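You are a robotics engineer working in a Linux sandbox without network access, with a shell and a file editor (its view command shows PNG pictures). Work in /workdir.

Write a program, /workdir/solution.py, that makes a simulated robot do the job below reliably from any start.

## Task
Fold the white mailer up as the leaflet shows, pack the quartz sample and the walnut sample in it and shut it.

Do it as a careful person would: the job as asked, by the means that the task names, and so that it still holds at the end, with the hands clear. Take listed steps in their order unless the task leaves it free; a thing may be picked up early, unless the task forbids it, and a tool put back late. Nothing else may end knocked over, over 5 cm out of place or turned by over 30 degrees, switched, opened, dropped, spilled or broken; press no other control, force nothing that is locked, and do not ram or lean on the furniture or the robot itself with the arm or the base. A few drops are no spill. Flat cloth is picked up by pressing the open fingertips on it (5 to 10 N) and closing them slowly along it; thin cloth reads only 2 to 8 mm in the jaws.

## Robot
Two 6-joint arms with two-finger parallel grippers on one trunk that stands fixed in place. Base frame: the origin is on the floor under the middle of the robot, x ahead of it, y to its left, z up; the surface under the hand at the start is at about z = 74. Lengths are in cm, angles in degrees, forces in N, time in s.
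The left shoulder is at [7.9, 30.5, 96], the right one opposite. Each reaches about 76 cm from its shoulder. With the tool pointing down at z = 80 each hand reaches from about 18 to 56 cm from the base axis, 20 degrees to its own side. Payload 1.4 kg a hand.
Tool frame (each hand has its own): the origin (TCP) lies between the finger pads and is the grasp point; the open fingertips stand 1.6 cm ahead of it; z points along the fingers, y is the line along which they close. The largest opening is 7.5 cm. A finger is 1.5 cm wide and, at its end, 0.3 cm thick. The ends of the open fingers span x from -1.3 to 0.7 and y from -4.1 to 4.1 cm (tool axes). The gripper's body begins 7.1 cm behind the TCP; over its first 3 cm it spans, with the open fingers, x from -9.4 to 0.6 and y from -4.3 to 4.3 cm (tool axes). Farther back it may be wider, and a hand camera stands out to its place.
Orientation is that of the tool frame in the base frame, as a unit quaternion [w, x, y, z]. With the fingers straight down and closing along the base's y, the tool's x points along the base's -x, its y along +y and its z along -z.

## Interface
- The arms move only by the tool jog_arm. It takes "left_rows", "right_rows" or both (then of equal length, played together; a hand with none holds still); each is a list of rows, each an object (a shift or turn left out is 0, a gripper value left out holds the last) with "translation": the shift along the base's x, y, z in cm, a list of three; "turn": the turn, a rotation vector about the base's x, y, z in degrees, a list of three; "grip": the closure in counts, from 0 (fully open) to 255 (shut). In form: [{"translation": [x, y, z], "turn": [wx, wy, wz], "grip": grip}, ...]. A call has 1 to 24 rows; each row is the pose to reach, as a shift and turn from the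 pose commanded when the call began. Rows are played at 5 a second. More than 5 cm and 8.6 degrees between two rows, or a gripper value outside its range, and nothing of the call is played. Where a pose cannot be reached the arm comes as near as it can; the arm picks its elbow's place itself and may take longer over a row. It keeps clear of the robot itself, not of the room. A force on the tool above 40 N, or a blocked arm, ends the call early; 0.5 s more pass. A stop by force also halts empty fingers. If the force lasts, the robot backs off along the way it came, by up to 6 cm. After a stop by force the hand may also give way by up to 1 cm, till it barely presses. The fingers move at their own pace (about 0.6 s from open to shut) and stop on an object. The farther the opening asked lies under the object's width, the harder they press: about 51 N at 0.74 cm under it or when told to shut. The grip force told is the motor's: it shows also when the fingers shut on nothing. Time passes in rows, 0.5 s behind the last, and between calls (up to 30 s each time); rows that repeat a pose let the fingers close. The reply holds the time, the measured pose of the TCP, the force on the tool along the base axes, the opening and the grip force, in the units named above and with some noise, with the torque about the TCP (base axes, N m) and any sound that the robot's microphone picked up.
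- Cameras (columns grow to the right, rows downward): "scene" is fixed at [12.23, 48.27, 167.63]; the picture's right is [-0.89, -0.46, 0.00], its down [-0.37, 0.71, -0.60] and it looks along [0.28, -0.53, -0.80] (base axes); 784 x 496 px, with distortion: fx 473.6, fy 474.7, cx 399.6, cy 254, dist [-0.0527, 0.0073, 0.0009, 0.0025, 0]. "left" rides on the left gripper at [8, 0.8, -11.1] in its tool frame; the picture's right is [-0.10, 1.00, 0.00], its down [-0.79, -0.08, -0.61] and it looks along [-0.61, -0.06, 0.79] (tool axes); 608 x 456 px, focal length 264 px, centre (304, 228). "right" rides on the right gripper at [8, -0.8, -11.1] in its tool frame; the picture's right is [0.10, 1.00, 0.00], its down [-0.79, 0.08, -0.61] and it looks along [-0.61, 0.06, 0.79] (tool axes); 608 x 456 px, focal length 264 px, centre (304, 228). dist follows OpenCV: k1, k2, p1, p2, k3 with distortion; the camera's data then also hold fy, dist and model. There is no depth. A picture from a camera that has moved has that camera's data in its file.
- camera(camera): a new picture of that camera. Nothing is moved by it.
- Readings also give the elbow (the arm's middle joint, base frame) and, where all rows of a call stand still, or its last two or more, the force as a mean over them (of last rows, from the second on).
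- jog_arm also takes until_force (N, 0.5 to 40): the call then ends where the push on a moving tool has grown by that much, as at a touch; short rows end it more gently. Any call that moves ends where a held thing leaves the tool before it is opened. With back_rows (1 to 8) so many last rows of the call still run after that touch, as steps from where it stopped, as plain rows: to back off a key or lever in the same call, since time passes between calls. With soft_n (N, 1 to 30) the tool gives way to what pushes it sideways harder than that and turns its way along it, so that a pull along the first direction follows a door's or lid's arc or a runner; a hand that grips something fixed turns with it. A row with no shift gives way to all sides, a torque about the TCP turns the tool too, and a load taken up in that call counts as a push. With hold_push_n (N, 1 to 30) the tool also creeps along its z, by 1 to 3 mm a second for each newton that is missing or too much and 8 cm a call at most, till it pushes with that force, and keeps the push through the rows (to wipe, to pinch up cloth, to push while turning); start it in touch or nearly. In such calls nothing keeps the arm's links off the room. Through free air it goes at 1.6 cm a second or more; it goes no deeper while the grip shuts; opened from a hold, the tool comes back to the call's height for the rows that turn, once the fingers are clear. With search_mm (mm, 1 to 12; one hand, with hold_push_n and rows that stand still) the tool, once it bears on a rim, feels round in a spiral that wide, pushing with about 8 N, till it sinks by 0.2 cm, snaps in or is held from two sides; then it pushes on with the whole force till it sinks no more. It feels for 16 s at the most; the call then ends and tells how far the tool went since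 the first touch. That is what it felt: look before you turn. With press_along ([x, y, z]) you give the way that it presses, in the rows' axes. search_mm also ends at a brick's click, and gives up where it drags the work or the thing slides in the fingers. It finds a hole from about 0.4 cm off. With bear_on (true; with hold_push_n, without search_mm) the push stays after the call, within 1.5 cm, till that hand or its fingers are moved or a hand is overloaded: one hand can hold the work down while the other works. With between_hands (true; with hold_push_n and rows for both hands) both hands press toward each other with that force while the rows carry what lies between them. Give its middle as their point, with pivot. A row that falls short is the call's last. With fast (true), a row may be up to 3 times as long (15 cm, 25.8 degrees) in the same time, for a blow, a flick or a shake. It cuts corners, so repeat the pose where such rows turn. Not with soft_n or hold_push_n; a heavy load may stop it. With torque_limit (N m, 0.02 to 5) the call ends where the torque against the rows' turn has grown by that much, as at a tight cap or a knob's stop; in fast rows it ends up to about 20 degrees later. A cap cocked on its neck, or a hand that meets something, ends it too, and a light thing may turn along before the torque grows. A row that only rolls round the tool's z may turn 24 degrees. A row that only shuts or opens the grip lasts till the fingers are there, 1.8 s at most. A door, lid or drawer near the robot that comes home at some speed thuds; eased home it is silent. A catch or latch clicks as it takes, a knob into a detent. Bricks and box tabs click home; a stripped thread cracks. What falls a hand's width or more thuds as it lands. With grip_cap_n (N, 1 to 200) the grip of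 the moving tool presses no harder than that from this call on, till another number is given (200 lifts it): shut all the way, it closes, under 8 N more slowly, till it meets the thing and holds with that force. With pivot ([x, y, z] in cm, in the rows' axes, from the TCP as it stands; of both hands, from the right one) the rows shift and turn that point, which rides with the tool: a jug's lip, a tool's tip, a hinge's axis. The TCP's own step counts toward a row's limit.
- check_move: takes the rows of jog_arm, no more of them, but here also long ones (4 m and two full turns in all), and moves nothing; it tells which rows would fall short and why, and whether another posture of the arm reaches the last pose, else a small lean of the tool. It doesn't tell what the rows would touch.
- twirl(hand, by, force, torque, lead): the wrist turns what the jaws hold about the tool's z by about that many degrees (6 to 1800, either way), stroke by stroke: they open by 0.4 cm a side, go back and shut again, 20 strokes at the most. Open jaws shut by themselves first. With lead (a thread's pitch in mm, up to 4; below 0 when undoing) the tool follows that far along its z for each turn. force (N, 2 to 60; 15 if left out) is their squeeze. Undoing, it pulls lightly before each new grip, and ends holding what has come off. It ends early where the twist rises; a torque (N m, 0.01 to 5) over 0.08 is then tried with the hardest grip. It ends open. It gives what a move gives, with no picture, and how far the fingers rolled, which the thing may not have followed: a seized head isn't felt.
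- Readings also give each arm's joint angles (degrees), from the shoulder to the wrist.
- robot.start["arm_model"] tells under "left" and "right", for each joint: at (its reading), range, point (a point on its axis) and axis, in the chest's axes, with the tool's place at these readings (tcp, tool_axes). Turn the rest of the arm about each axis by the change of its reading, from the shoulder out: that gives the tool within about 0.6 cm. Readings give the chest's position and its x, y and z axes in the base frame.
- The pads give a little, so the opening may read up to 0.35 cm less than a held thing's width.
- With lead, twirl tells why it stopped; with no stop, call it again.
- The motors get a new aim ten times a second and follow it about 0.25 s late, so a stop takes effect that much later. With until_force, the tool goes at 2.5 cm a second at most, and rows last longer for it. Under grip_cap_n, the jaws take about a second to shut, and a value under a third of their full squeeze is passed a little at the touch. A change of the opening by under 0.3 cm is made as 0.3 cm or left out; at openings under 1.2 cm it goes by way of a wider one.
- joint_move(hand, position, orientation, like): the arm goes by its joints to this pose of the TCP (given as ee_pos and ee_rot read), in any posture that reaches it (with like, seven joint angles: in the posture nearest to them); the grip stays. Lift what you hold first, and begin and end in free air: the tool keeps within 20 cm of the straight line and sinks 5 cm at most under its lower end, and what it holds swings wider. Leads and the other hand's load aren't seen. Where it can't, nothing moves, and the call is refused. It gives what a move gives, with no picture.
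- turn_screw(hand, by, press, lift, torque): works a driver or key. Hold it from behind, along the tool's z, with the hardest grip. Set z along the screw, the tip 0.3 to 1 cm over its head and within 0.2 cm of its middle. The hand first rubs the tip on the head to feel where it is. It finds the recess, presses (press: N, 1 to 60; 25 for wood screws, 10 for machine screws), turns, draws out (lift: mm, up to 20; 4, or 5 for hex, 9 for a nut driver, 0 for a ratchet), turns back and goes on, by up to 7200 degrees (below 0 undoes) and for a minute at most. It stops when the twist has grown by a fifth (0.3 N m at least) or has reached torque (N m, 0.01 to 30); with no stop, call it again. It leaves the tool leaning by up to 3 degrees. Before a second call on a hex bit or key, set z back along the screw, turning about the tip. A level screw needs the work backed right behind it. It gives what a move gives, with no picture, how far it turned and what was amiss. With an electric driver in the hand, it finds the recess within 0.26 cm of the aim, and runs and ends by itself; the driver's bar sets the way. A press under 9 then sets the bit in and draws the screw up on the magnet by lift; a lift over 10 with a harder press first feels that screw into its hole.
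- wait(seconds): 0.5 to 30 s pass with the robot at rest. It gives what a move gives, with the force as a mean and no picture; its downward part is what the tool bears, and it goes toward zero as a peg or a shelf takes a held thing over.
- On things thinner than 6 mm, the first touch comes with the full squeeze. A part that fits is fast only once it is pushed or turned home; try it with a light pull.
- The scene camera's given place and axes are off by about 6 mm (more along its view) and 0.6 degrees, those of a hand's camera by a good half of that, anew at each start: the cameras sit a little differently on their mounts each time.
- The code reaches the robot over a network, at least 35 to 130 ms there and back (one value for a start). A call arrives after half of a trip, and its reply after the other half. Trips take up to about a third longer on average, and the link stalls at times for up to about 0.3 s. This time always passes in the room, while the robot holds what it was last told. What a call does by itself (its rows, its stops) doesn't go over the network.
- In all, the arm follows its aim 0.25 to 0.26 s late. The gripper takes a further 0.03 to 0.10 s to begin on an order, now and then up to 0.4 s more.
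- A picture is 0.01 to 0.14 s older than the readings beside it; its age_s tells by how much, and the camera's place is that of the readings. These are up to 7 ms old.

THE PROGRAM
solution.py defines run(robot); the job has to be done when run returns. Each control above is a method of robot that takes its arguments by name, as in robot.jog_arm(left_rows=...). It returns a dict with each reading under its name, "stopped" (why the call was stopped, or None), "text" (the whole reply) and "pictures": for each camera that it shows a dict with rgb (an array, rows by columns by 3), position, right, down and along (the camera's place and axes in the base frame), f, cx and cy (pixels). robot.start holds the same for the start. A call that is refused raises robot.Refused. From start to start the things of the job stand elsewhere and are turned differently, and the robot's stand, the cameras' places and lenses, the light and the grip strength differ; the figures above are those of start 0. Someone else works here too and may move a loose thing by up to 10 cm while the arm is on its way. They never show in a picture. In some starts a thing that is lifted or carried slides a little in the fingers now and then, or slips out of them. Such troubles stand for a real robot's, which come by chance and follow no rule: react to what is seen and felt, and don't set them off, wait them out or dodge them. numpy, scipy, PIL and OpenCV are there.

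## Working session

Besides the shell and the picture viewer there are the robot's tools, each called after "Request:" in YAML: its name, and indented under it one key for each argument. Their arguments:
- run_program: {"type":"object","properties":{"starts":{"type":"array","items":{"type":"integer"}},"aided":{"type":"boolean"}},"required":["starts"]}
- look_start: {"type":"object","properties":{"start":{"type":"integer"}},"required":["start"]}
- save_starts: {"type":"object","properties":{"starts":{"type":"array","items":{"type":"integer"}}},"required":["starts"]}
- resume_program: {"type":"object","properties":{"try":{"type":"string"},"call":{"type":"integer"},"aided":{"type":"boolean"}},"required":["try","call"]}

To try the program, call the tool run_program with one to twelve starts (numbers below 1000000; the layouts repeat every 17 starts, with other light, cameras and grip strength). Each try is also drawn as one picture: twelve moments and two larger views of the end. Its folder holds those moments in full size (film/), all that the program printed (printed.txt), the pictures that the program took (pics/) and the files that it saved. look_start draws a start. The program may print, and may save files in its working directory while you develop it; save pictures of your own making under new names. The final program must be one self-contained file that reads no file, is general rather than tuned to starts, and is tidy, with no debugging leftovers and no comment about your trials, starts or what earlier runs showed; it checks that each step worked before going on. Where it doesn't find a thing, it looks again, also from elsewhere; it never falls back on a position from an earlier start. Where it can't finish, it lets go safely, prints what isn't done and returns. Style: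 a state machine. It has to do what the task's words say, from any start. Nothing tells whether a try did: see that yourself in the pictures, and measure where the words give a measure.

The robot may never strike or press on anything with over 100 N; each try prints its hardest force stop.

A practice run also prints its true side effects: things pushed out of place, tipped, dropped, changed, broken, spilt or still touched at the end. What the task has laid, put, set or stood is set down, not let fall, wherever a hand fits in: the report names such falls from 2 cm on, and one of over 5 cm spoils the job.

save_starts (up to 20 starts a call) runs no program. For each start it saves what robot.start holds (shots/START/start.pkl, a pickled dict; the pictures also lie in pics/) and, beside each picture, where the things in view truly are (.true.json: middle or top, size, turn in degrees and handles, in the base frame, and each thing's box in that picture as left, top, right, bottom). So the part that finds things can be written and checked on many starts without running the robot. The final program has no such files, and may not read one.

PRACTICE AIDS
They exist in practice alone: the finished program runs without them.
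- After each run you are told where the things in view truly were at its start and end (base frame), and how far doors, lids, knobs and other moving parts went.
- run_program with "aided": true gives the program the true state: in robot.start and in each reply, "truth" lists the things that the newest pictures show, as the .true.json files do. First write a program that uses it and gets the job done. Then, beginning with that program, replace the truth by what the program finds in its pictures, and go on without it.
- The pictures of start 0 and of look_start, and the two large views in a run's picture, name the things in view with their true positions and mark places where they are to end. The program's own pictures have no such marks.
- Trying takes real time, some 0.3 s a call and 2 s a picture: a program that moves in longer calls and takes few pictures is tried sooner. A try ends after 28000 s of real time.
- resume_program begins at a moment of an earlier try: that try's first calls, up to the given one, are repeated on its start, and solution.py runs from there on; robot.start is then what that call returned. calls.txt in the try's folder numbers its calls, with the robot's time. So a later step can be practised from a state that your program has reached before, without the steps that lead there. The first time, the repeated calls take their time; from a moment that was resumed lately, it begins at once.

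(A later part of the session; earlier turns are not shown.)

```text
truly, at the end (base frame, cm): white mailer front wall middle [41.2, 11.9, 77.3], turned to 89.5 degrees (shut 90.0, open 0.0); white mailer tuck flap middle [41.2, 11.6, 77.2], turned to 88.1 degrees (shut 90.0, open 0.0); white mailer right wall top middle [31.7, 6.1, 80.4], turned to 92.5 degrees (shut 90.0, open 0.0); white mailer right outer wall middle [31.4, 6.1, 77.3], turned to 89.6 degrees (shut 90.0, open 0.0); white mailer right inner wall middle [32.1, 6.1, 77.3], turned to 86.9 degrees (shut 90.0, open 0.0); white mailer lid middle [41.2, 6.1, 80.2], turned to 91.5 degrees (shut 90.0, open 0.0)
truly, parts that move: white mailer left inner wall turns from 90 (shut) to 0 (open) degrees: -0 at the start, -0 to 106 on the way, 92.6 at the end; white mailer left wall top turns from 90 (shut) to 0 (open) degrees: -0 at the start, -0 to 86.8 on the way, 86.8 at the end; white mailer left outer wall turns from 90 (shut) to 0 (open) degrees: -0 at the start, -0.9 to 90.4 on the way, 89.6 at the end; white mailer left back ear turns from 90 (shut) to 0 (open) degrees: 0 at the start, -27.6 to 155.1 on the way, 89.5 at the end; white mailer left front ear turns from 90 (shut) to 0 (open) degrees: -0 at the start, -27.2 to 147.4 on the way, 89.5 at the end; white mailer left lid wing turns from 90 (shut) to 0 (open) degrees: 0 at the start, 0 to 163.3 on the way, 96.2 at the end; white mailer back wall turns from 90 (shut) to 0 (open) degrees: -0 at the start, -0.9 to 147.8 on the way, 90.9 at the end; white mailer front wall turns from 90 (shut) to 0 (open) degrees: 0 at the start, 0 to 147.9 on the way, 89.5 at the end
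Done: the mailer is folded, packed and shut.

start 85005: the program ran to its end; ended at 1401 s after 635 calls; force stops 0; side effects: none; picture: runs/065_start85005/film.png
truly, at the start (base frame, cm): white mailer middle [39.0, -6.7, 74.1], turned -72.0 degrees; quartz sample middle [59.3, 19.0, 74.9], turned -28.0 degrees; white mailer inside top [39.4, -6.6, 74.3], turned -72.0 degrees; walnut sample middle [54.1, -29.7, 74.9], turned -100.0 degrees; white mailer right front ear middle [34.4, -20.8, 74.1], turned to -0.0 degrees (shut 90.0, open 0.0); white mailer right outer wall middle [43.0, -19.1, 74.1], turned to -0.0 degrees (shut 90.0, open 0.0); white mailer right wall top middle [44.0, -22.4, 74.1], turned to 0.0 degrees (shut 90.0, open 0.0); white mailer right inner wall middle [45.1, -25.7, 74.1], turned to 0.0 degrees (shut 90.0, open 0.0); white mailer front wall middle [30.6, -9.4, 74.1], turned to 0.0 degrees (shut 90.0, open 0.0); white mailer right back ear middle [50.9, -15.5, 74.1], turned to 0.0 degrees (shut 90.0, open 0.0); white mailer back wall middle [47.4, -4.0, 74.1], turned to -0.0 degrees (shut 90.0, open 0.0); white mailer left front ear middle [27.1, 2.1, 74.1], turned to -0.0 degrees (shut 90.0, open 0.0); white mailer right lid wing middle [59.0, -11.9, 74.1], turned to 0.0 degrees (shut 90.0, open 0.0); white mailer left outer wall middle [35.0, 5.7, 74.1], turned to -0.0 degrees (shut 90.0, open 0.0); white mailer left inner wall middle [32.9, 12.3, 74.1], turned to 0.0 degrees (shut 90.0, open 0.0); white mailer lid middle [55.6, -1.4, 74.1], turned to -0.0 degrees (shut 90.0, open 0.0)
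truly, at the end (base frame, cm): white mailer front wall middle [38.3, 12.3, 77.3], turned to 89.5 degrees (shut 90.0, open 0.0); white mailer tuck flap middle [38.3, 12.0, 77.2], turned to 88.1 degrees (shut 90.0, open 0.0); white mailer right wall top middle [28.7, 6.6, 80.5], turned to 86.9 degrees (shut 90.0, open 0.0); white mailer right lid wing middle [29.8, 6.5, 77.9], turned to 95.1 degrees (shut 90.0, open 0.0); white mailer right outer wall middle [28.4, 6.7, 77.3], turned to 89.6 degrees (shut 90.0, open 0.0); white mailer right inner wall middle [29.1, 6.6, 77.4], turned to 92.4 degrees (shut 90.0, open 0.0); white mailer lid middle [38.3, 6.5, 80.2], turned to 91.4 degrees (shut 90.0, open 0.0)
truly, parts that move: white mailer right front ear turns from 90 (shut) to 0 (open) degrees: -0 at the start, -29.3 to 150.6 on the way, 89.5 at the end; white mailer right outer wall turns from 90 (shut) to 0 (open) degrees: -0 at the start, -8.3 to 90.4 on the way, 89.6 at the end; white mailer right wall top turns from 90 (shut) to 0 (open) degrees: 0 at the start, 0 to 99.3 on the way, 86.9 at the end; white mailer right inner wall turns from 90 (shut) to 0 (open) degrees: 0 at the start, 0 to 110.7 on the way, 92.4 at the end; white mailer front wall turns from 90 (shut) to 0 (open) degrees: 0 at the start, 0 to 148.9 on the way, 89.5 at the end; white mailer right back ear turns from 90 (shut) to 0 (open) degrees: 0 at the start, -34.2 to 148.7 on the way, 89.5 at the end; white mailer back wall turns from 90 (shut) to 0 (open) degrees: -0 at the start, -1.4 to 149.8 on the way, 90.9 at the end; white mailer left front ear turns from 90 (shut) to 0 (open) degrees: -0 at the start, -29.3 to 149.9 on the way, 89.5 at the end
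Done: the mailer is folded, packed and shut.

start 85008: the program ran to its end; ended at 1346 s after 618 calls; force stops 0; side effects: none; picture: runs/065_start85008/film.png
truly, at the start (base frame, cm): white mailer middle [45.5, -9.2, 74.1], turned -124.0 degrees; quartz sample middle [55.4, 28.0, 74.9], turned -78.0 degrees; white mailer inside top [45.8, -9.4, 74.3], turned -124.0 degrees; walnut sample middle [43.3, -39.7, 74.9], turned -2.0 degrees; white mailer right outer wall middle [38.2, -19.9, 74.1], turned to -0.0 degrees (shut 90.0, open 0.0); white mailer right wall top middle [36.2, -22.8, 74.1], turned to 0.0 degrees (shut 90.0, open 0.0); white mailer right front ear middle [31.6, -14.3, 74.1], turned to -0.0 degrees (shut 90.0, open 0.0); white mailer right inner wall middle [34.3, -25.7, 74.1], turned to 0.0 degrees (shut 90.0, open 0.0); white mailer left front ear middle [45.0, 5.6, 74.1], turned to -0.0 degrees (shut 90.0, open 0.0); white mailer right back ear middle [45.9, -24.0, 74.1], turned to 0.0 degrees (shut 90.0, open 0.0); white mailer front wall middle [38.2, -4.3, 74.1], turned to 0.0 degrees (shut 90.0, open 0.0); white mailer back wall middle [52.8, -14.1, 74.1], turned to -0.0 degrees (shut 90.0, open 0.0); white mailer left outer wall middle [52.7, 1.6, 74.1], turned to -0.0 degrees (shut 90.0, open 0.0); white mailer right lid wing middle [53.8, -28.1, 74.1], turned to 0.0 degrees (shut 90.0, open 0.0); white mailer left wall top middle [54.7, 4.5, 74.1], turned to 0.0 degrees (shut 90.0, open 0.0); white mailer left inner wall middle [56.6, 7.4, 74.1], turned to 0.0 degrees (shut 90.0, open 0.0)
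truly, at the end (base frame, cm): white mailer middle [37.7, 6.5, 74.1], turned 180.0 degrees; white mailer front wall middle [37.7, 12.2, 77.3], turned to 89.5 degrees (shut 90.0, open 0.0); white mailer tuck flap middle [37.7, 11.9, 77.2], turned to 88.1 degrees (shut 90.0, open 0.0); white mailer right wall top middle [28.2, 6.5, 80.5], turned to 87.7 degrees (shut 90.0, open 0.0); white mailer right outer wall middle [27.8, 6.5, 77.3], turned to 89.6 degrees (shut 90.0, open 0.0); white mailer right inner wall middle [28.6, 6.5, 77.4], turned to 91.6 degrees (shut 90.0, open 0.0); white mailer lid middle [37.7, 6.4, 80.2], turned to 91.5 degrees (shut 90.0, open 0.0)
truly, parts that move: white mailer right outer wall turns from 90 (shut) to 0 (open) degrees: -0 at the start, -8.7 to 90.4 on the way, 89.6 at the end; white mailer right wall top turns from 90 (shut) to 0 (open) degrees: 0 at the start, 0 to 99.5 on the way, 87.7 at the end; white mailer right front ear turns from 90 (shut) to 0 (open) degrees: -0 at the start, -28.7 to 150 on the way, 89.5 at the end; white mailer right inner wall turns from 90 (shut) to 0 (open) degrees: 0 at the start, 0 to 110 on the way, 91.6 at the end; white mailer left front ear turns from 90 (shut) to 0 (open) degrees: -0 at the start, -28.7 to 147.8 on the way, 89.5 at the end; white mailer right back ear turns from 90 (shut) to 0 (open) degrees: 0 at the start, -27.4 to 151.9 on the way, 89.5 at the end; white mailer front wall turns from 90 (shut) to 0 (open) degrees: 0 at the start, 0 to 148.8 on the way, 89.5 at the end; white mailer back wall turns from 90 (shut) to 0 (open) degrees: -0 at the start, -1.3 to 147.7 on the way, 90.9 at the end
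Done: the mailer is folded, packed and shut.

start 85009: the program ran to its end; ended at 1373 s after 645 calls; force stops 0; side effects: none; picture: runs/065_start85009/film.png
truly, at the start (base frame, cm): white mailer middle [46.0, 2.8, 74.1], turned -70.0 degrees; quartz sample middle [51.6, 32.4, 74.9], turned -130.0 degrees; white mailer inside top [46.4, 2.9, 74.3], turned -70.0 degrees; walnut sample middle [49.1, -35.9, 74.9], turned 84.0 degrees; white mailer left inner wall middle [39.3, 21.5, 74.1], turned to 0.0 degrees (shut 90.0, open 0.0); white mailer left wall top middle [40.5, 18.3, 74.1], turned to 0.0 degrees (shut 90.0, open 0.0); white mailer left outer wall middle [41.6, 15.0, 74.1], turned to -0.0 degrees (shut 90.0, open 0.0)
truly, at the end (base frame, cm): white mailer front wall middle [38.1, 12.2, 77.3], turned to 89.5 degrees (shut 90.0, open 0.0); white mailer tuck flap middle [38.1, 11.9, 77.2], turned to 88.1 degrees (shut 90.0, open 0.0); white mailer right wall top middle [28.5, 6.6, 80.4], turned to 92.1 degrees (shut 90.0, open 0.0); white mailer right outer wall middle [28.2, 6.6, 77.3], turned to 89.6 degrees (shut 90.0, open 0.0); white mailer right inner wall middle [28.9, 6.6, 77.3], turned to 87.2 degrees (shut 90.0, open 0.0); white mailer lid middle [38.0, 6.5, 80.2], turned to 91.5 degrees (shut 90.0, open 0.0)
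truly, parts that move: white mailer left inner wall turns from 90 (shut) to 0 (open) degrees: 0 at the start, 0 to 106.5 on the way, 89.2 at the end; white mailer left wall top turns from 90 (shut) to 0 (open) degrees: 0 at the start, 0 to 90.3 on the way, 90.2 at the end; white mailer left outer wall turns from 90 (shut) to 0 (open) degrees: -0 at the start, -0.8 to 90.4 on the way, 89.6 at the end; white mailer left back ear turns from 90 (shut) to 0 (open) degrees: 0 at the start, -26.8 to 151 on the way, 89.5 at the end; white mailer left front ear turns from 90 (shut) to 0 (open) degrees: -0 at the start, -27.8 to 152.8 on the way, 89.5 at the end; white mailer left lid wing turns from 90 (shut) to 0 (open) degrees: 0 at the start, 0 to 155.4 on the way, 91.4 at the end; white mailer right inner wall turns from 90 (shut) to 0 (open) degrees: 0 at the start, 0 to 103.1 on the way, 87.2 at the end; white mailer right front ear turns from 90 (shut) to 0 (open) degrees: -0 at the start, -27.8 to 143.8 on the way, 89.5 at the end
Done: the mailer is folded, packed and shut.

start 85013: the program ran to its end; ended at 1403 s after 654 calls; force stops 0; side effects: none; picture: runs/065_start85013/film.png
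truly, at the start (base frame, cm): white mailer middle [44.4, -20.4, 74.1], turned -60.0 degrees; quartz sample middle [48.6, 5.9, 74.9], turned -73.0 degrees; white mailer inside top [44.7, -20.2, 74.3], turned -60.0 degrees; walnut sample middle [42.7, -53.8, 74.9], turned -155.0 degrees; white mailer right front ear middle [42.8, -35.2, 74.1], turned to -0.0 degrees (shut 90.0, open 0.0); white mailer left inner wall middle [34.5, -3.2, 74.1], turned to 0.0 degrees (shut 90.0, open 0.0)
truly, at the end (base frame, cm): white mailer front wall middle [37.4, 12.6, 77.3], turned to 89.4 degrees (shut 90.0, open 0.0); white mailer tuck flap middle [37.4, 12.3, 77.2], turned to 88.1 degrees (shut 90.0, open 0.0); white mailer right wall top middle [27.9, 6.9, 80.5], turned to 90.0 degrees (shut 90.0, open 0.0); white mailer right outer wall middle [27.5, 6.9, 77.3], turned to 89.6 degrees (shut 90.0, open 0.0); white mailer right inner wall middle [28.3, 6.9, 77.4], turned to 89.3 degrees (shut 90.0, open 0.0); white mailer lid middle [37.4, 6.8, 80.2], turned to 91.5 degrees (shut 90.0, open 0.0); white mailer left wall top middle [46.9, 6.9, 80.4], turned to 91.0 degrees (shut 90.0, open 0.0)
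truly, parts that move: white mailer right front ear turns from 90 (shut) to 0 (open) degrees: -0 at the start, -23.3 to 148.8 on the way, 89.5 at the end; white mailer left inner wall turns from 90 (shut) to 0 (open) degrees: 0 at the start, 0 to 105.4 on the way, 88.4 at the end; white mailer right inner wall turns from 90 (shut) to 0 (open) degrees: 0 at the start, 0 to 110.5 on the way, 89.3 at the end; white mailer right wall top turns from 90 (shut) to 0 (open) degrees: 0 at the start, 0 to 99.3 on the way, 90 at the end; white mailer right outer wall turns from 90 (shut) to 0 (open) degrees: -0 at the start, -7.9 to 90.4 on the way, 89.6 at the end; white mailer front wall turns from 90 (shut) to 0 (open) degrees: 0 at the start, 0 to 146.6 on the way, 89.4 at the end; white mailer right back ear turns from 90 (shut) to 0 (open) degrees: 0 at the start, -36 to 148.4 on the way, 89.5 at the end; white mailer left front ear turns from 90 (shut) to 0 (open) degrees: -0 at the start, -23.3 to 149.9 on the way, 89.5 at the end
Done: the mailer is folded, packed and shut.

start 85016: the program ran to its end; ended at 1388 s after 636 calls; force stops 0; side effects: none; picture: runs/065_start85016/film.png
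truly, at the start (base frame, cm): white mailer middle [49.9, -3.8, 74.1], turned 6.0 degrees; quartz sample middle [33.2, 24.8, 74.9], turned -59.0 degrees; white mailer inside top [49.9, -3.4, 74.3], turned 6.0 degrees; walnut sample middle [42.0, -31.1, 74.9], turned 116.0 degrees; white mailer left front ear middle [39.0, -13.7, 74.1], turned to -0.0 degrees (shut 90.0, open 0.0); white mailer left back ear middle [37.0, 3.5, 74.1], turned to 0.0 degrees (shut 90.0, open 0.0); white mailer left lid wing middle [37.0, 12.4, 74.1], turned to 0.0 degrees (shut 90.0, open 0.0); white mailer left inner wall middle [30.1, -6.0, 74.1], turned to 0.0 degrees (shut 90.0, open 0.0); white mailer left wall top middle [33.5, -5.6, 74.1], turned to 0.0 degrees (shut 90.0, open 0.0); white mailer left outer wall middle [37.0, -5.2, 74.1], turned to -0.0 degrees (shut 90.0, open 0.0); white mailer front wall middle [50.9, -12.5, 74.1], turned to 0.0 degrees (shut 90.0, open 0.0); white mailer back wall middle [48.9, 5.0, 74.1], turned to -0.0 degrees (shut 90.0, open 0.0); white mailer lid middle [48.0, 13.6, 74.1], turned to -0.0 degrees (shut 90.0, open 0.0); white mailer tuck flap middle [47.1, 21.8, 74.1], turned to -0.0 degrees (shut 90.0, open 0.0); white mailer right front ear middle [62.8, -11.0, 74.1], turned to -0.0 degrees (shut 90.0, open 0.0); white mailer right lid wing middle [58.9, 14.8, 74.1], turned to 0.0 degrees (shut 90.0, open 0.0)
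truly, at the end (base frame, cm): white mailer front wall middle [37.9, 12.1, 77.3], turned to 89.5 degrees (shut 90.0, open 0.0); white mailer tuck flap middle [37.9, 11.8, 77.2], turned to 88.1 degrees (shut 90.0, open 0.0); white mailer right wall top middle [28.4, 6.4, 80.4], turned to 92.8 degrees (shut 90.0, open 0.0); white mailer right outer wall middle [28.1, 6.4, 77.3], turned to 89.6 degrees (shut 90.0, open 0.0); white mailer right inner wall middle [28.8, 6.4, 77.3], turned to 86.6 degrees (shut 90.0, open 0.0); white mailer lid middle [37.9, 6.3, 80.2], turned to 91.5 degrees (shut 90.0, open 0.0)
truly, parts that move: white mailer left front ear turns from 90 (shut) to 0 (open) degrees: -0 at the start, -29.1 to 146.9 on the way, 89.5 at the end; white mailer left back ear turns from 90 (shut) to 0 (open) degrees: 0 at the start, -41.6 to 153.3 on the way, 89.5 at the end; white mailer left lid wing turns from 90 (shut) to 0 (open) degrees: 0 at the start, -0.1 to 160.8 on the way, 94.8 at the end; white mailer left inner wall turns from 90 (shut) to 0 (open) degrees: 0 at the start, 0 to 108.6 on the way, 88.6 at the end; white mailer left wall top turns from 90 (shut) to 0 (open) degrees: 0 at the start, 0 to 91 on the way, 90.8 at the end; white mailer left outer wall turns from 90 (shut) to 0 (open) degrees: -0 at the start, -0.8 to 90.4 on the way, 89.6 at the end; white mailer front wall turns from 90 (shut) to 0 (open) degrees: 0 at the start, 0 to 148.9 on the way, 89.5 at the end; white mailer back wall turns from 90 (shut) to 0 (open) degrees: -0 at the start, -1.1 to 151.8 on the way, 90.9 at the end
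Done: the mailer is folded, packed and shut.
```

```bash
cd /workdir; ls; ls runs | tail -30; cmp solution.py keep/final_v1.py && echo same; wc -l solution.py src/*; cat runs/065_start1028/printed.txt; ls runs/065_start1028/pics
```

```text
b.sh
dev
keep
o.sh
pics
r.sh
runs
shots
solution.py
src
src_ctx7
start0
063_start22
063_start23
063_start24
063_start26
063_start28
063_start29
064_start37
064_start38
064_start39
064_start41
064_start44
064_start46
064_start48
064_start49
064_start50
064_start51
064_start52
064_start53
065_start1026
065_start1028
065_start1029
065_start1031
065_start1033
065_start85002
065_start85004
065_start85005
065_start85008
065_start85009
065_start85013
065_start85016
same
  2074 solution.py
   101 src/10_geo.py
   108 src/20_arm.py
   143 src/30_mailer.py
   251 src/40_see.py
   137 src/42_find.py
    73 src/45_room.py
   128 src/50_rig.py
   279 src/60_job.py
    47 src/61_slide.py
   135 src/62_samples.py
    69 src/65_drag.py
   196 src/70_walls.py
   194 src/75_sides.py
   166 src/80_lid.py
    85 src/85_run.py
  4186 total
Setback while trying to move the samples aside: the jaws have missed a sample.
Setback while trying to move the samples aside: the left hand finds no clear way.
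Setback while trying to move the samples aside: the left hand finds no clear way.
Setback while trying to move the samples aside: the left hand finds no clear way.
Not done: move the samples aside; slide the blank to the edge; take hold of the front wall; crease the back wall; raise the back wall; crease the front wall; raise the front wall; fold the ears in; roll and lock the side walls; pack the samples; fold the lid's wings in; crease the lid; crease the tuck flap; tuck the flap in; shut the lid.
000_left.json
000_left.png
000_right.json
000_right.png
000_scene.json
000_scene.png
004_left.json
004_left.png
005_right.json
005_right.png
009_left.json
009_left.png
010_right.json
010_right.png
011_scene.json
011_scene.png
019_left.json
019_left.png
023_left.json
023_left.png
027_left.json
027_left.png
031_left.json
031_left.png
034_left.json
034_left.png
038_left.json
038_left.png
042_left.json
042_left.png
045_left.json
045_left.png
053_right.json
053_right.png
057_right.json
057_right.png
061_right.json
061_right.png
066_right.json
066_right.png
070_right.json
070_right.png
074_right.json
074_right.png
077_right.json
077_right.png
081_right.json
081_right.png
083_scene.json
083_scene.png
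087_left.json
087_left.png
099_left.json
099_left.png
100_right.json
100_right.png
101_scene.json
101_scene.png
103_left.json
103_left.png
111_left.json
111_left.png
112_right.json
112_right.png
113_scene.json
113_scene.png
120_left.json
120_left.png
121_right.json
121_right.png
122_scene.json
122_scene.png
```

```bash
cd /workdir; cat src/62_samples.py; cat dev/packed.py
```

```text
class Packer(Explorer, Slider):
    """Moves the samples: first out of the way, later into the box."""

    @staticmethod
    def sample_grasps(frame):
        """Poses of jaws round a sample, the upright ones first."""
        grasps = []
        for lean, flip in itertools.product((0, 10, -10, 20, -20, 30, -30, 45, -45), (1, -1)):
            c, s = cos_sin(lean)
            axes = axes_from(frame[:3, :3] @ (s, 0, -c), flip * frame[:3, 0])
            grasps.append(pose(carry(frame, (0, 0, -0.5)) - axes @ TIP, axes))
        return grasps

    def holds_sample(self, hand):
        return self.rig.jaws[hand] == SHUT and abs(self.rig.opening(hand) - SAMPLE[1]) < 0.5

    def pick_up(self, hand, plan):
        """Take a hand's sample, after a look from just above it; the way on that plan gives for it."""
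        for _ in range(4):
            expected = self.samples[hand]
            self.go(hand, raised(plan(hand, expected)[0], 7), OPEN)
            near = [frame for frame in self.samples_in([self.rig.look(hand)]) if apart(frame, expected)[0] < 13]
            if not near:
                self.note_samples(self.look_round(next(self.lookouts)))
                continue
            self.samples[hand] = near[0]
            way = plan(hand, near[0])
            distance, angle = apart(raised(way[0], 7), self.rig.target[hand])
            if distance < 2.5 and angle < 15:
                break
        else:
            raise Setback('a sample does not stay in sight')
        self.move({hand: [raised(way[0], 3), way[0]]}, step=1.5)
        self.move({}, {hand: SHUT}, rest=3)
        self.trace('taken', [hand])
        if not self.holds_sample(hand):
            raise Setback('the jaws have missed a sample')
        self.holding.add(hand)
        return way

    def set_down(self, hand, way, opening):
        """Carry a sample along a way and let go at its end; if that is blocked, put it back."""
        rig, start = self.rig, self.samples[hand]
        arrived = rig.move({hand: way[1:-1]}, step=2, rest=1) and self.holds_sample(hand)
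        arrived = arrived and rig.move({hand: [raised(way[-1], 0.5), raised(way[-1], -0.1)]}, step=1, rest=2)
        self.trace('down', [hand])
        self.samples[hand] = rig.tool(hand) @ inverse(way[0]) @ start
        self.samples[hand][2, 3] = BENCH + SAMPLE[2] / 2
        if not self.holds_sample(hand):
            raise Setback('a sample has slipped from the jaws')
        if not arrived:
            reached = int(np.argmin([apart(tool, rig.tool(hand))[0] for tool in way]))
            self.samples[hand] = start
            self.move({hand: way[max(reached - 1, 0)::-1]}, step=2, rest=1)
            raise Setback("a sample's way is blocked")
        self.holding.discard(hand)
        self.move({}, {hand: opening}, rest=2)

    def way_aside(self, hand, frame):
        """The best grasp of a sample, and its way to the hand's end of the bench, beside where the wrist will pass."""
        plans, x = [], self.edge + 27 if hand == 'left' and self.edge < 25 else max(self.edge + 9, 30)
        for grasp, yaw in itertools.product(self.sample_grasps(frame), range(-180, 180, 30)):
            if abs(wrap(yaw - yaw_of(frame))) < 100:
                spot = pose((x, OWN_SIDE[hand] * 50, frame[2, 3]), rotation(Z * yaw))
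                leave = spot @ inverse(frame) @ grasp
                merit = min(3, self.merit(hand, [raised(grasp, 7), grasp, leave, raised(leave, 7)]))
                plans.append((merit - apart(grasp, leave)[1] / 100 - abs(spot[1, 0]), grasp, leave))
        _, grasp, leave = max(plans, key=lambda plan: plan[0])
        return [grasp, raised(grasp, 1), raised(leave, 1), leave]

    def clear_samples(self):
        """Move the samples out of the blank's sweep."""
        for hand in HANDS:
            if OWN_SIDE[hand] * self.samples[hand][1, 3] < 44:
                way = self.pick_up(hand, self.way_aside)
                self.set_down(hand, way, OPEN)
                self.move({hand: [raised(way[-1], 7)]})

    def way_in(self, hand, frame):
        """The best grasp of a sample, and its way: low round the lid's wing, over the side wall and down."""
        box, out, plans = self.mailer.level().frame, -OWN_SIDE[hand], []
        level, over = CARD / 2 + SAMPLE[2] * (len(self.packed) + 0.5), WALL + SAMPLE[2] / 2 + 1.3
        for grasp, yaw, wide in itertools.product(self.sample_grasps(frame), (0, 180), (20, 23)):
            stops = [(out * wide, 12, 2), (out * wide, 1, 2), (out * 17, -1, 2), (out * 17, -1, over),
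                     (0, -1, over), (0, -0.3, over - 1), (0, -0.3, level)]
            way = [grasp, raised(grasp, 1)]
            way += [box @ pose(stop, rotation(Z * yaw)) @ inverse(frame) @ grasp for stop in stops]
            turn = apart(grasp, way[-1])[1]
            if turn < 150:
                merit = min(1.0, self.merit(hand, [raised(grasp, 7), *way[1:], between(way[2], way[3], 0.6)]))
                plans.append((merit - turn / 500 - wide / 30, way))
        self.trace(f'plan {max(p[0] for p in plans):.2f}', ())
        return max(plans, key=lambda plan: plan[0])[1]

    def has_fallen_in(self, hand):
        """Brush a sample that has slipped near the box off the side wall, feel for it inside, and slide it to the middle."""
        def above(x):
            frames = [self.mailer.level().frame @ pose((x, -1, WALL + 1), rotation(Z * yaw)) for yaw in (0, 180)]
            return [grasp for frame in frames for grasp in self.sample_grasps(frame)]
        if apart(self.samples[hand], self.mailer.frame)[0] > 16:
            return False
        out, slipped_at = -OWN_SIDE[hand], Stance(self.mailer).local(self.samples[hand][:3, 3])[0]
        self.park(other(hand))
        sweep = max(zip(above(out * 16), above(out * 4)), key=lambda path: min(1.0, self.merit(hand, path)))
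        self.go(hand, sweep[0], 3.0)
        self.move({hand: [sweep[1]]}, step=1)
        self.survey(hands=[hand])
        self.go(hand, max(above(0), key=lambda tool: min(1.0, self.merit(hand, [tool, raised(tool, -5)]))), 3.0)
        start, height = self.rig.target[hand], self.feel_down(hand)
        inside = height > CARD + SAMPLE[2] * (len(self.packed) + 0.4)
        if inside:
            to_middle = self.mailer.frame[:3, 0] * -np.clip(slipped_at, -3, 3)
            self.rig.move({hand: [moved(self.rig.target[hand], share * to_middle - 0.3 * Z) for share in (0, 1)]}, step=0.5)
        self.move({hand: [raised(self.rig.tool(hand), 1), start]}, step=1.5)
        self.trace(f'felt {height:.1f}')
        self.survey()
        return inside

    def pack_samples(self):
        for hand in HANDS:
            if hand in self.packed:
                continue
            if not self.has_fallen_in(hand):
                self.slide_box(Mailer.lying(max(41, self.edge + 14.5), -3 * OWN_SIDE[hand], -90 + 38 * OWN_SIDE[hand]))
                self.park(other(hand))
                way = self.pick_up(hand, self.way_in)
                self.set_down(hand, way, SAMPLE[1] + 0.7)
                self.move({hand: [raised(way[-1], 1), way[-2], raised(way[-3], 1), raised(way[-4], 1)]}, step=1.5)
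                self.survey()
                if (np.abs(carry(inverse(self.mailer.frame), self.samples[hand][:3, 3])[:2]) > (5, 3)).any():
                    raise Setback('a sample has come down beside the box')
            self.packed.append(hand)
            del self.samples[hand]


# montage per try: after quartz (left cam), after walnut (left cam), last look (left cam)
import sys,glob,re,json,cv2,numpy as np
tiles=[]
for d in sorted(glob.glob(f'runs/{sys.argv[1]}_*')):
    P=sorted((int(re.match(r'\d+',f.split('/')[-1])[0]),f) for f in glob.glob(d+'/pics/*.png')); N={n for n,_ in P}
    lone=[(n,f) for n,f in P if n>300 and n-1 not in N and n+1 not in N]
    picks=[next((m,f) for m,f in P if m>max(n for n,f in lone if hand in f) and 'left' in f and m+1 in N) for hand in ('left','right')]
    picks.append([(m,f) for m,f in P if 'left' in f][-1])
    for m,f in picks[int(sys.argv[2]):]:
        im=cv2.imread(f)[20:300,150:460]; im=cv2.resize(im,(280,253),interpolation=cv2.INTER_AREA)
        cv2.putText(im,f'{d[9:]} {m}',(4,16),0,.5,(255,0,255),2); tiles.append(im)
while len(tiles)%6: tiles.append(tiles[0]*0)
cv2.imwrite('pics/a.png',np.vstack([np.hstack(tiles[k:k+6]) for k in range(0,len(tiles),6)]))
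```

```bash
cd /workdir; cat src/60_job.py; cat src/85_run.py; cat runs/065_start1028/calls.txt | cut -c1-200 | sed -n 80,125p
```

```text
# ------------------------------------------------------------------ the job

EYE, SIGHT = np.array([8, 0, -11.1]), unit((-0.36, 0, 0.93))
BEARINGS = ((90, 110, 70, 130, 160), (150, 170, 130), (55, 70, 40))


def leaning(toward, lean, camera):
    """The tool's axes with its wrist leaning toward one heading and its camera on the side of another."""
    c, s = cos_sin(lean)
    return axes_from(-c * Z - s * heading(toward), heading(camera))


def moved(tool, shift):
    return pose(tool[:3, 3] + shift, tool[:3, :3])


def raised(tool, height):
    return moved(tool, height * Z)


def withdrawn(tool, distance):
    return tool @ pose(-distance * Z)


class Stance:
    """Poses of a hand, given in the mailer's frame, mirrored in x if asked, with heights above its underside."""

    def __init__(self, mailer, mirror=1):
        self.origin = carry(mailer.frame, -Z * CARD / 2)
        self.axes = mailer.frame[:3, :3] * (mirror, 1, 1)

    def point(self, place):
        return self.origin + self.axes @ place

    def local(self, point):
        return self.axes.T @ (point - self.origin)

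    def hand(self, tip, lean=(0, 0), camera=180):
        """The fingertips at tip, the wrist leaning toward +x and +y by lean, the camera on the side of that heading."""
        axes = axes_from(-self.axes @ [*np.tan(np.radians(lean)), 1], self.axes @ heading(camera))
        return pose(self.point(tip) - axes @ TIP, axes)


def by_finger(tool, opening, side):
    """The pose of open jaws whose finger toward side stands where the tool's shut fingers stood."""
    return tool @ pose(-np.sign(tool[:3, 1] @ side) * opening / 2 * Y)


def behind(angle, radius, gap=0.45):
    """Where, across a crease and above the bench, a fingertip pushes its flap to this angle."""
    c, s = cos_sin(angle)
    return radius * c + gap * s, CARD / 2 + radius * s - gap * c


class Worker:
    """What is known of the bench, and the motions and looks that all steps share."""

    def __init__(self, robot):
        self.rig = Rig(robot)
        self.mailer = None
        self.edge = None
        self.clutter = distance_map(GRID[..., 0] > 57)
        self.samples = {}
        self.packed = []
        self.locked = set()
        self.exacting = False
        self.lookouts = itertools.cycle([[(38, 40), (40, 14)], [(32, 44), (46, 28)], [(44, 44), (32, 24)]])
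        self.holding = self.rig.holding

    def room(self, hand, mailer=None):
        rig, mate = self.rig, other(hand)
        return Room(rig.arm(hand), rig.opening(hand), rig.arm(mate).balls(rig.joints(mate), rig.opening(mate)),
                    mailer or self.mailer, self.samples.values(), self.clutter)

    def merit(self, hand, path, mailer=None, fingers=False):
        """How roomy a list of poses is, for the joints and for the arm; the fingers count only if asked."""
        postures = [self.rig.arm(hand).joints(tool) for tool in path]
        return min(min(map(joint_margin, postures)) / 4, self.room(hand, mailer).clearance(postures, fingers).min())

    def go(self, hand, tool, opening=None):
        """Bring a hand to a pose by a clear way."""
        rig, room = self.rig, self.room(hand)
        opening = rig.jaws[hand] if opening is None else opening
        room.opening = max(room.opening, opening)
        goal = room.arm.joints(tool)
        way = joint_margin(goal) > 0 and (room.way(rig.joints(hand), goal, 2.0) or room.way(rig.joints(hand), goal, 0.8))
        if not way:
            raise Setback(f'the {hand} hand finds no clear way')
        path = [room.arm.tool(joints) for a, b in zip(way, way[1:])
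                for joints in np.linspace(a, b, int(joint_span(a, b) / 6) + 2)[1:]]
        self.move({hand: path}, {hand: opening}, step=4, rest=1)

    def move(self, paths, jaws=None, **options):
        if not self.rig.move(paths, jaws, **options):
            raise Setback('a move was cut short')

    def grip_on(self, hand, panel='front'):
        """For a hand that pinches a panel, the function that gives its pose for each state of the mailer."""
        grip = inverse(self.mailer.frames()[panel]) @ self.rig.tool(hand)
        grip = pose(grip[:3, 3] * (1, 1, 0), axes_from(grip[:3, 2] * (1, 1, 0), grip[:3, 0] * (1, 1, 0)))
        return lambda mailer, angle: mailer.folded({panel: angle}).frames()[panel] @ grip

    def bear_down(self, hand, tool, newtons):
        """Aim a hand deeper and deeper below a pose till it presses that hard; the depth that this took."""
        self.move({hand: [tool]}, rest=2)
        friction = min(4.0, self.rig.force(hand)[2])
        for depth in np.arange(0.4, 1.5, 0.2):
            if not self.rig.move({hand: [raised(tool, -depth)]}, rest=2) or self.rig.force(hand)[2] - friction > newtons - 2:
                break
        return depth

    def feel_down(self, hand):
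        """Lower a hand till it touches something; the height of its fingertips above the bench."""
        def height():
            return carry(self.rig.tool(hand), TIP)[2] - BENCH
        self.rig.move({hand: [raised(self.rig.tool(hand), -height())]}, step=0.4, until_force=9)
        return height()

    def let_go(self, hand, opening=3.0, distance=5.0):
        self.holding.discard(hand)
        self.move({}, {hand: opening}, rest=2)
        self.move({hand: [withdrawn(self.rig.target[hand], distance)]}, step=1.5)

    def park(self, hand):
        side = OWN_SIDE[hand]
        self.go(hand, pose((26, side * 44, 94), leaning(0, 0, 180 + side * 35)))

    def overlook(self, hand, point, opening=None, bearings=BEARINGS[0]):
        """Hold a hand above its side of the bench, its camera toward a point."""
        side, tools = OWN_SIDE[hand], []
        for lean, bearing, far in itertools.product((15, 25, 5, 38, 50), bearings, (34, 30, 38)):
            axes = leaning(side * bearing, lean, side * bearing)
            tools.append(pose(point - far * axes @ SIGHT - axes @ EYE, axes))
        tools = [tool for tool in tools if self.rig.arm(hand).joints(tool)[2] > BENT_ELBOW] or tools
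        self.go(hand, max(tools, key=lambda tool: min(2.5, self.merit(hand, [tool], fingers=True))), opening)

    def look(self):
        return [self.rig.look(camera) for camera in CAMERAS]

    def survey(self, creases=None, hands=HANDS):
        """Observe the mailer with the free hands held above it, if need be from other sides."""
        for bearings, span in zip(BEARINGS, (10, 14, 30)):
            for hand in hands:
                if hand not in self.holding:
                    self.overlook(hand, self.mailer.centre + 3 * Z, bearings=bearings)
            try:
                return self.observe(self.look(), creases, span=span)
            except Setback:
                if bearings is BEARINGS[-1]:
                    raise

    def observe(self, views, creases=None, guesses=None, span=10):
        """Fit the mailer to pictures, and search within span of its place if it is not there.

        creases names those that may have changed, singly or in groups, each with the angles that are worth a try."""
        creases = {(names,) if names in PANELS else names: angles for names, angles in (creases or {}).items()}
        spread = {name: 8.0 if name in sum(creases, ()) else 1.0 * (abs(angle) > 5)
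                  for name, angle in self.mailer.angles.items()}

        def best_of(mailers, **options):
            box = HELD if guesses and self.holding else ON_BENCH
            return max((Fit(views, mailer, self.rig.calibration, box, spread, **options) for mailer in mailers),
                       key=lambda fit: fit.score)

        def refined(mailers):
            fit = best_of(mailers)
            for names, angles in creases.items():
                angles = angles or fit.mailer.angles[names[0]] + np.array([-7, 7])
                fit = best_of([fit.mailer] + [fit.mailer.folded(dict.fromkeys(names, angle)) for angle in angles])
            return fit
        fit = refined(guesses or [self.mailer.level()])
        for yaws in ((0,), (-40, -20, 20, 40)):
            if fit.share() < 0.5 and not self.holding:
                around = [self.mailer.level().moved(shifted((x, y, 0, 0, 0, yaw)))
                          for x, y in itertools.product(range(-span, span + 1, 4), repeat=2) for yaw in yaws]
                fit = max(fit, refined([best_of(around, reaches=(30, 20, 12, 6)).mailer]), key=lambda fit: fit.score)
        self.fit = fit  # dev
        self.trace('seen')
        if fit.share() < 0.42:
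            raise Setback('the mailer does not look as it should')
        self.mailer = fit.mailer

    def confirm(self):
        """Make sure, just before touching it, that the mailer is still where it was."""
        before = self.mailer
        self.observe(self.look())
        if not self.lies_at(before, 1, 4):
            raise Setback('the mailer is no longer where it was')
        self.mailer = before

    def lies_at(self, place, distance, angle):
        return bool((np.array(apart(self.mailer.level().frame, place.level().frame)) < (distance, angle)).all())


class Explorer(Worker):
    """Finds what is on the bench, and the robot's own errors."""

    def look_round(self, spots):
        views = []
        for x, y in spots:
            for hand in HANDS:
                self.overlook(hand, np.array([x, OWN_SIDE[hand] * y, BENCH]), OPEN)
            views += [self.rig.look(hand) for hand in HANDS]
        return views

    def covered(self):
        """The cells of the map on and just round the mailer."""
        return distance_map(footprint(self.mailer.outlines().values())) < 1.5

    def viewpoints(self, hand, count):
        """Roomy poses, as unlike as may be, from which a hand's camera sees the blank past its fingers."""
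        random, room, postures = np.random.default_rng(1), self.room(hand), []
        for _ in range(900):
            axes = leaning(random.uniform(0, 360), random.uniform(0, 60), random.uniform(0, 360))
            sight = axes @ SIGHT
            tool = pose(carry(self.mailer.frame, 2 * Y) - sight * random.uniform(23, 30) - axes @ EYE, axes)
            joints = room.arm.joints(tool)
            easy = joint_margin(joints) > 8 and joints[2] > BENT_ELBOW
            if sight[2] < -0.55 and easy and room.clearance([joints])[0] > 3.5:
                postures.append(joints)
        if len(postures) <= count:
            raise Setback(f'the {hand} hand cannot look at the blank')
        spread, chosen = np.array(postures) * (2, 1, 1, 1, 2, 0.5), [0]
        while len(chosen) <= count:
            chosen.append(int(np.linalg.norm(spread[:, None] - spread[chosen], axis=2).min(1).argmax()))
        return [room.arm.tool(postures[k]) for k in sorted(chosen[1:], key=lambda k: postures[k][5])]

    def calibrate(self):
        """Learn the errors of joints and cameras from pictures of the flat blank."""
        rig, views = self.rig, []
        self.park(HANDS[1])
        for hand in HANDS:
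            for tool in self.viewpoints(hand, 8):
                self.go(hand, tool, OPEN)
                rig.wait(0.5)
                views.append(rig.look(hand))
            self.park(hand)
        views.append(rig.look('scene'))
        fit = fit_calibration(views)
        self.fit = fit  # dev
        self.trace('seen')
        if fit.share() < 0.75:
            raise Setback('the pictures of the blank do not agree')
        self.mailer = fit.mailer
        rig.recalibrate(fit.calibration)
        return views

    def samples_in(self, views):
        """The samples that pictures show on the open bench."""
        off_bench = (GRID[..., 0] < self.edge + 0.5) | (GRID[..., 0] > 75) | (np.abs(GRID[..., 1]) > 66)
        views = [view.without(self.mailer.outlines().values()) for view in views]
        return find_samples(views, (self.clutter < 3) | off_bench)

    def explore(self):
        spots = next(self.lookouts)
        views = self.look_round(spots) + [self.rig.look('scene')]
        self.mailer = find_blank(views)
        self.clutter = distance_map(find_clutter(views, self.covered()))
        more = self.calibrate()
        views = [view.place(self.rig.calibration) for view in views]
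        self.clutter = distance_map(find_clutter(views + more, self.covered()))
        self.edge = find_edge([view for view in views + more if view.camera in HANDS], self.covered())
        if self.edge is None:
            raise Setback("the bench's edge does not show")
        self.note_samples(views)

    def note_samples(self, views):
        """Share out the samples that are not yet packed between the hands, looking from elsewhere if one is missing."""
        hands = [hand for hand in HANDS if hand not in self.packed]
        for _ in range(3):
            found = self.samples_in(views)[:len(hands)]
            if len(found) == len(hands):
                self.samples = dict(zip(hands, sorted(found, key=lambda frame: -frame[1, 3])))
                self.trace(f'samples {[(f[:2, 3], round(yaw_of(f))) for f in self.samples.values()]} edge {self.edge:.1f}', ())
                return
            views = self.look_round(next(self.lookouts)) + [self.rig.look('scene')]
        raise Setback('a sample is not to be seen')


# ------------------------------------------------------------------ the state machine

WALLS, TOP = ('back', 'front'), ('lid', 'tuck')
EARS, WINGS = (tuple(name for name in HINGES if kind in name) for kind in ('ear', 'wing'))
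DOUBLE_WALLS = tuple(side_creases(side) for side in SIDES)
TRIES = 4

State = collections.namedtuple('State', 'purpose after_success after_setback creases')
STATES = {
    'explore': State('find the things on the bench', 'clear_samples', 'explore', ()),
    'clear_samples': State('move the samples aside', 'drag_blank', 'clear_samples', ()),
    'drag_blank': State('slide the blank to the edge', 'take_front', 'drag_blank', WALLS),
    'take_front': State('take hold of the front wall', 'start_back', 'drag_blank', WALLS),
    'start_back': State('crease the back wall', 'raise_back', 'drag_blank', WALLS),
    'raise_back': State('raise the back wall', 'start_front', 'drag_blank', WALLS),
    'start_front': State('crease the front wall', 'raise_front', 'drag_blank', WALLS),
    'raise_front': State('raise the front wall', 'fold_ears', 'raise_front', WALLS),
    'fold_ears': State('fold the ears in', 'make_sides', 'fold_ears', WALLS + EARS),
    'make_sides': State('roll and lock the side walls', 'pack_samples', 'make_sides', WALLS + DOUBLE_WALLS),
    'pack_samples': State('pack the samples', 'fold_wings', 'pack_samples', ('lid',)),
    'fold_wings': State("fold the lid's wings in", 'lower_lid', 'fold_wings', ('lid',) + WINGS),
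    'lower_lid': State('crease the lid', 'crease_tuck', 'lower_lid', TOP),
    'crease_tuck': State('crease the tuck flap', 'tuck_in', 'lower_lid', TOP),
    'tuck_in': State('tuck the flap in', 'press_lid', 'lower_lid', TOP),
    'press_lid': State('shut the lid', None, 'lower_lid', TOP),
}


class Job(Closer, Dragger, Packer):
    """Works through the states; after a setback it lets go, takes stock and goes on from what it finds."""

    def release(self):
        """Set down what is carried, take the strain off both hands, open them and draw them back."""
        rig = self.rig
        for hand in HANDS:
            if self.holds_sample(hand):
                self.feel_down(hand)
            self.holding.discard(hand)
            rig.move({hand: [rig.tool(hand)]}, step=1, grip_cap_n=200)
            if rig.opening(hand) > 0.1:
                rig.move({}, {hand: min(OPEN, rig.opening(hand) + 2)}, rest=3)
        for hand in HANDS:
            if self.room(hand).clearance([rig.joints(hand)])[0] < 2:
                rig.move({hand: [withdrawn(rig.target[hand], 5)]}, step=1)

    def take_stock(self, state):
        """See anew where the mailer lies, and how far the creases that a state works on are folded."""
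        self.release()
        self.exacting = True
        if state != 'explore':
            self.survey(dict.fromkeys(STATES[state].creases, (0, 15, 30, 45, 60, 75, 90)))

    def stand_clear(self):
        for hand in HANDS:
            try:
                self.park(hand)
            except Setback:
                self.rig.move({hand: [withdrawn(self.rig.target[hand], 10)]})

    def run(self, state='explore'):
        setbacks, upset = collections.Counter(), False
        while state and setbacks[state] < TRIES:
            try:
                if upset:
                    self.take_stock(state)
                self.trace('STATE ' + state)
                getattr(self, state)()
                state, upset = STATES[state].after_success, False
            except (Setback, self.rig.robot.Refused) as setback:
                print(f'Setback while trying to {STATES[state].purpose}: {setback}.')
                self.trace(f'SETBACK {setback}')
                setbacks[state] += 1
                if setbacks[state] < TRIES:
                    state, upset = STATES[state].after_setback, True
        if state:
            self.release()
            left = list(STATES.values())[list(STATES).index(state):]
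            print('Not done: ' + '; '.join(step.purpose for step in left) + '.')
        else:
            print('Done: the mailer is folded, packed and shut.')
        self.stand_clear()


def run(robot):
    Job(robot).run()
80 161.9 s camera
81 162.0 s camera
82 165.5 s jog_arm
83 165.6 s camera
84 168.9 s jog_arm
85 170.3 s jog_arm
86 171.1 s jog_arm
87 172.4 s jog_arm
88 175.2 s jog_arm
89 176.4 s jog_arm
90 176.5 s camera
91 176.6 s camera
92 176.7 s camera
93 178.4 s jog_arm
94 179.8 s jog_arm
95 180.6 s jog_arm
96 182.0 s jog_arm
97 183.3 s jog_arm
98 184.4 s jog_arm
99 184.5 s camera
100 184.6 s camera
101 184.7 s camera
102 186.5 s jog_arm
103 187.9 s jog_arm
104 188.7 s jog_arm
105 190.1 s jog_arm
106 194.9 s jog_arm
107 199.9 s jog_arm
108 200.7 s jog_arm
```

```bash
cd /workdir; python - <<'E'
import cv2,numpy as np
d='runs/065_start1028/pics/'
t=[]
for n in ['083_scene','087_left','099_left','101_scene','103_left','111_left']:
    im=cv2.imread(d+n+'.png'); im=cv2.resize(im,(608,420)); cv2.putText(im,n,(5,20),0,.7,(255,0,255),2); t.append(im)
cv2.imwrite('pics/a.png',np.vstack([np.hstack(t[:3]),np.hstack(t[3:])]))
E
```

```text
(no output)
```

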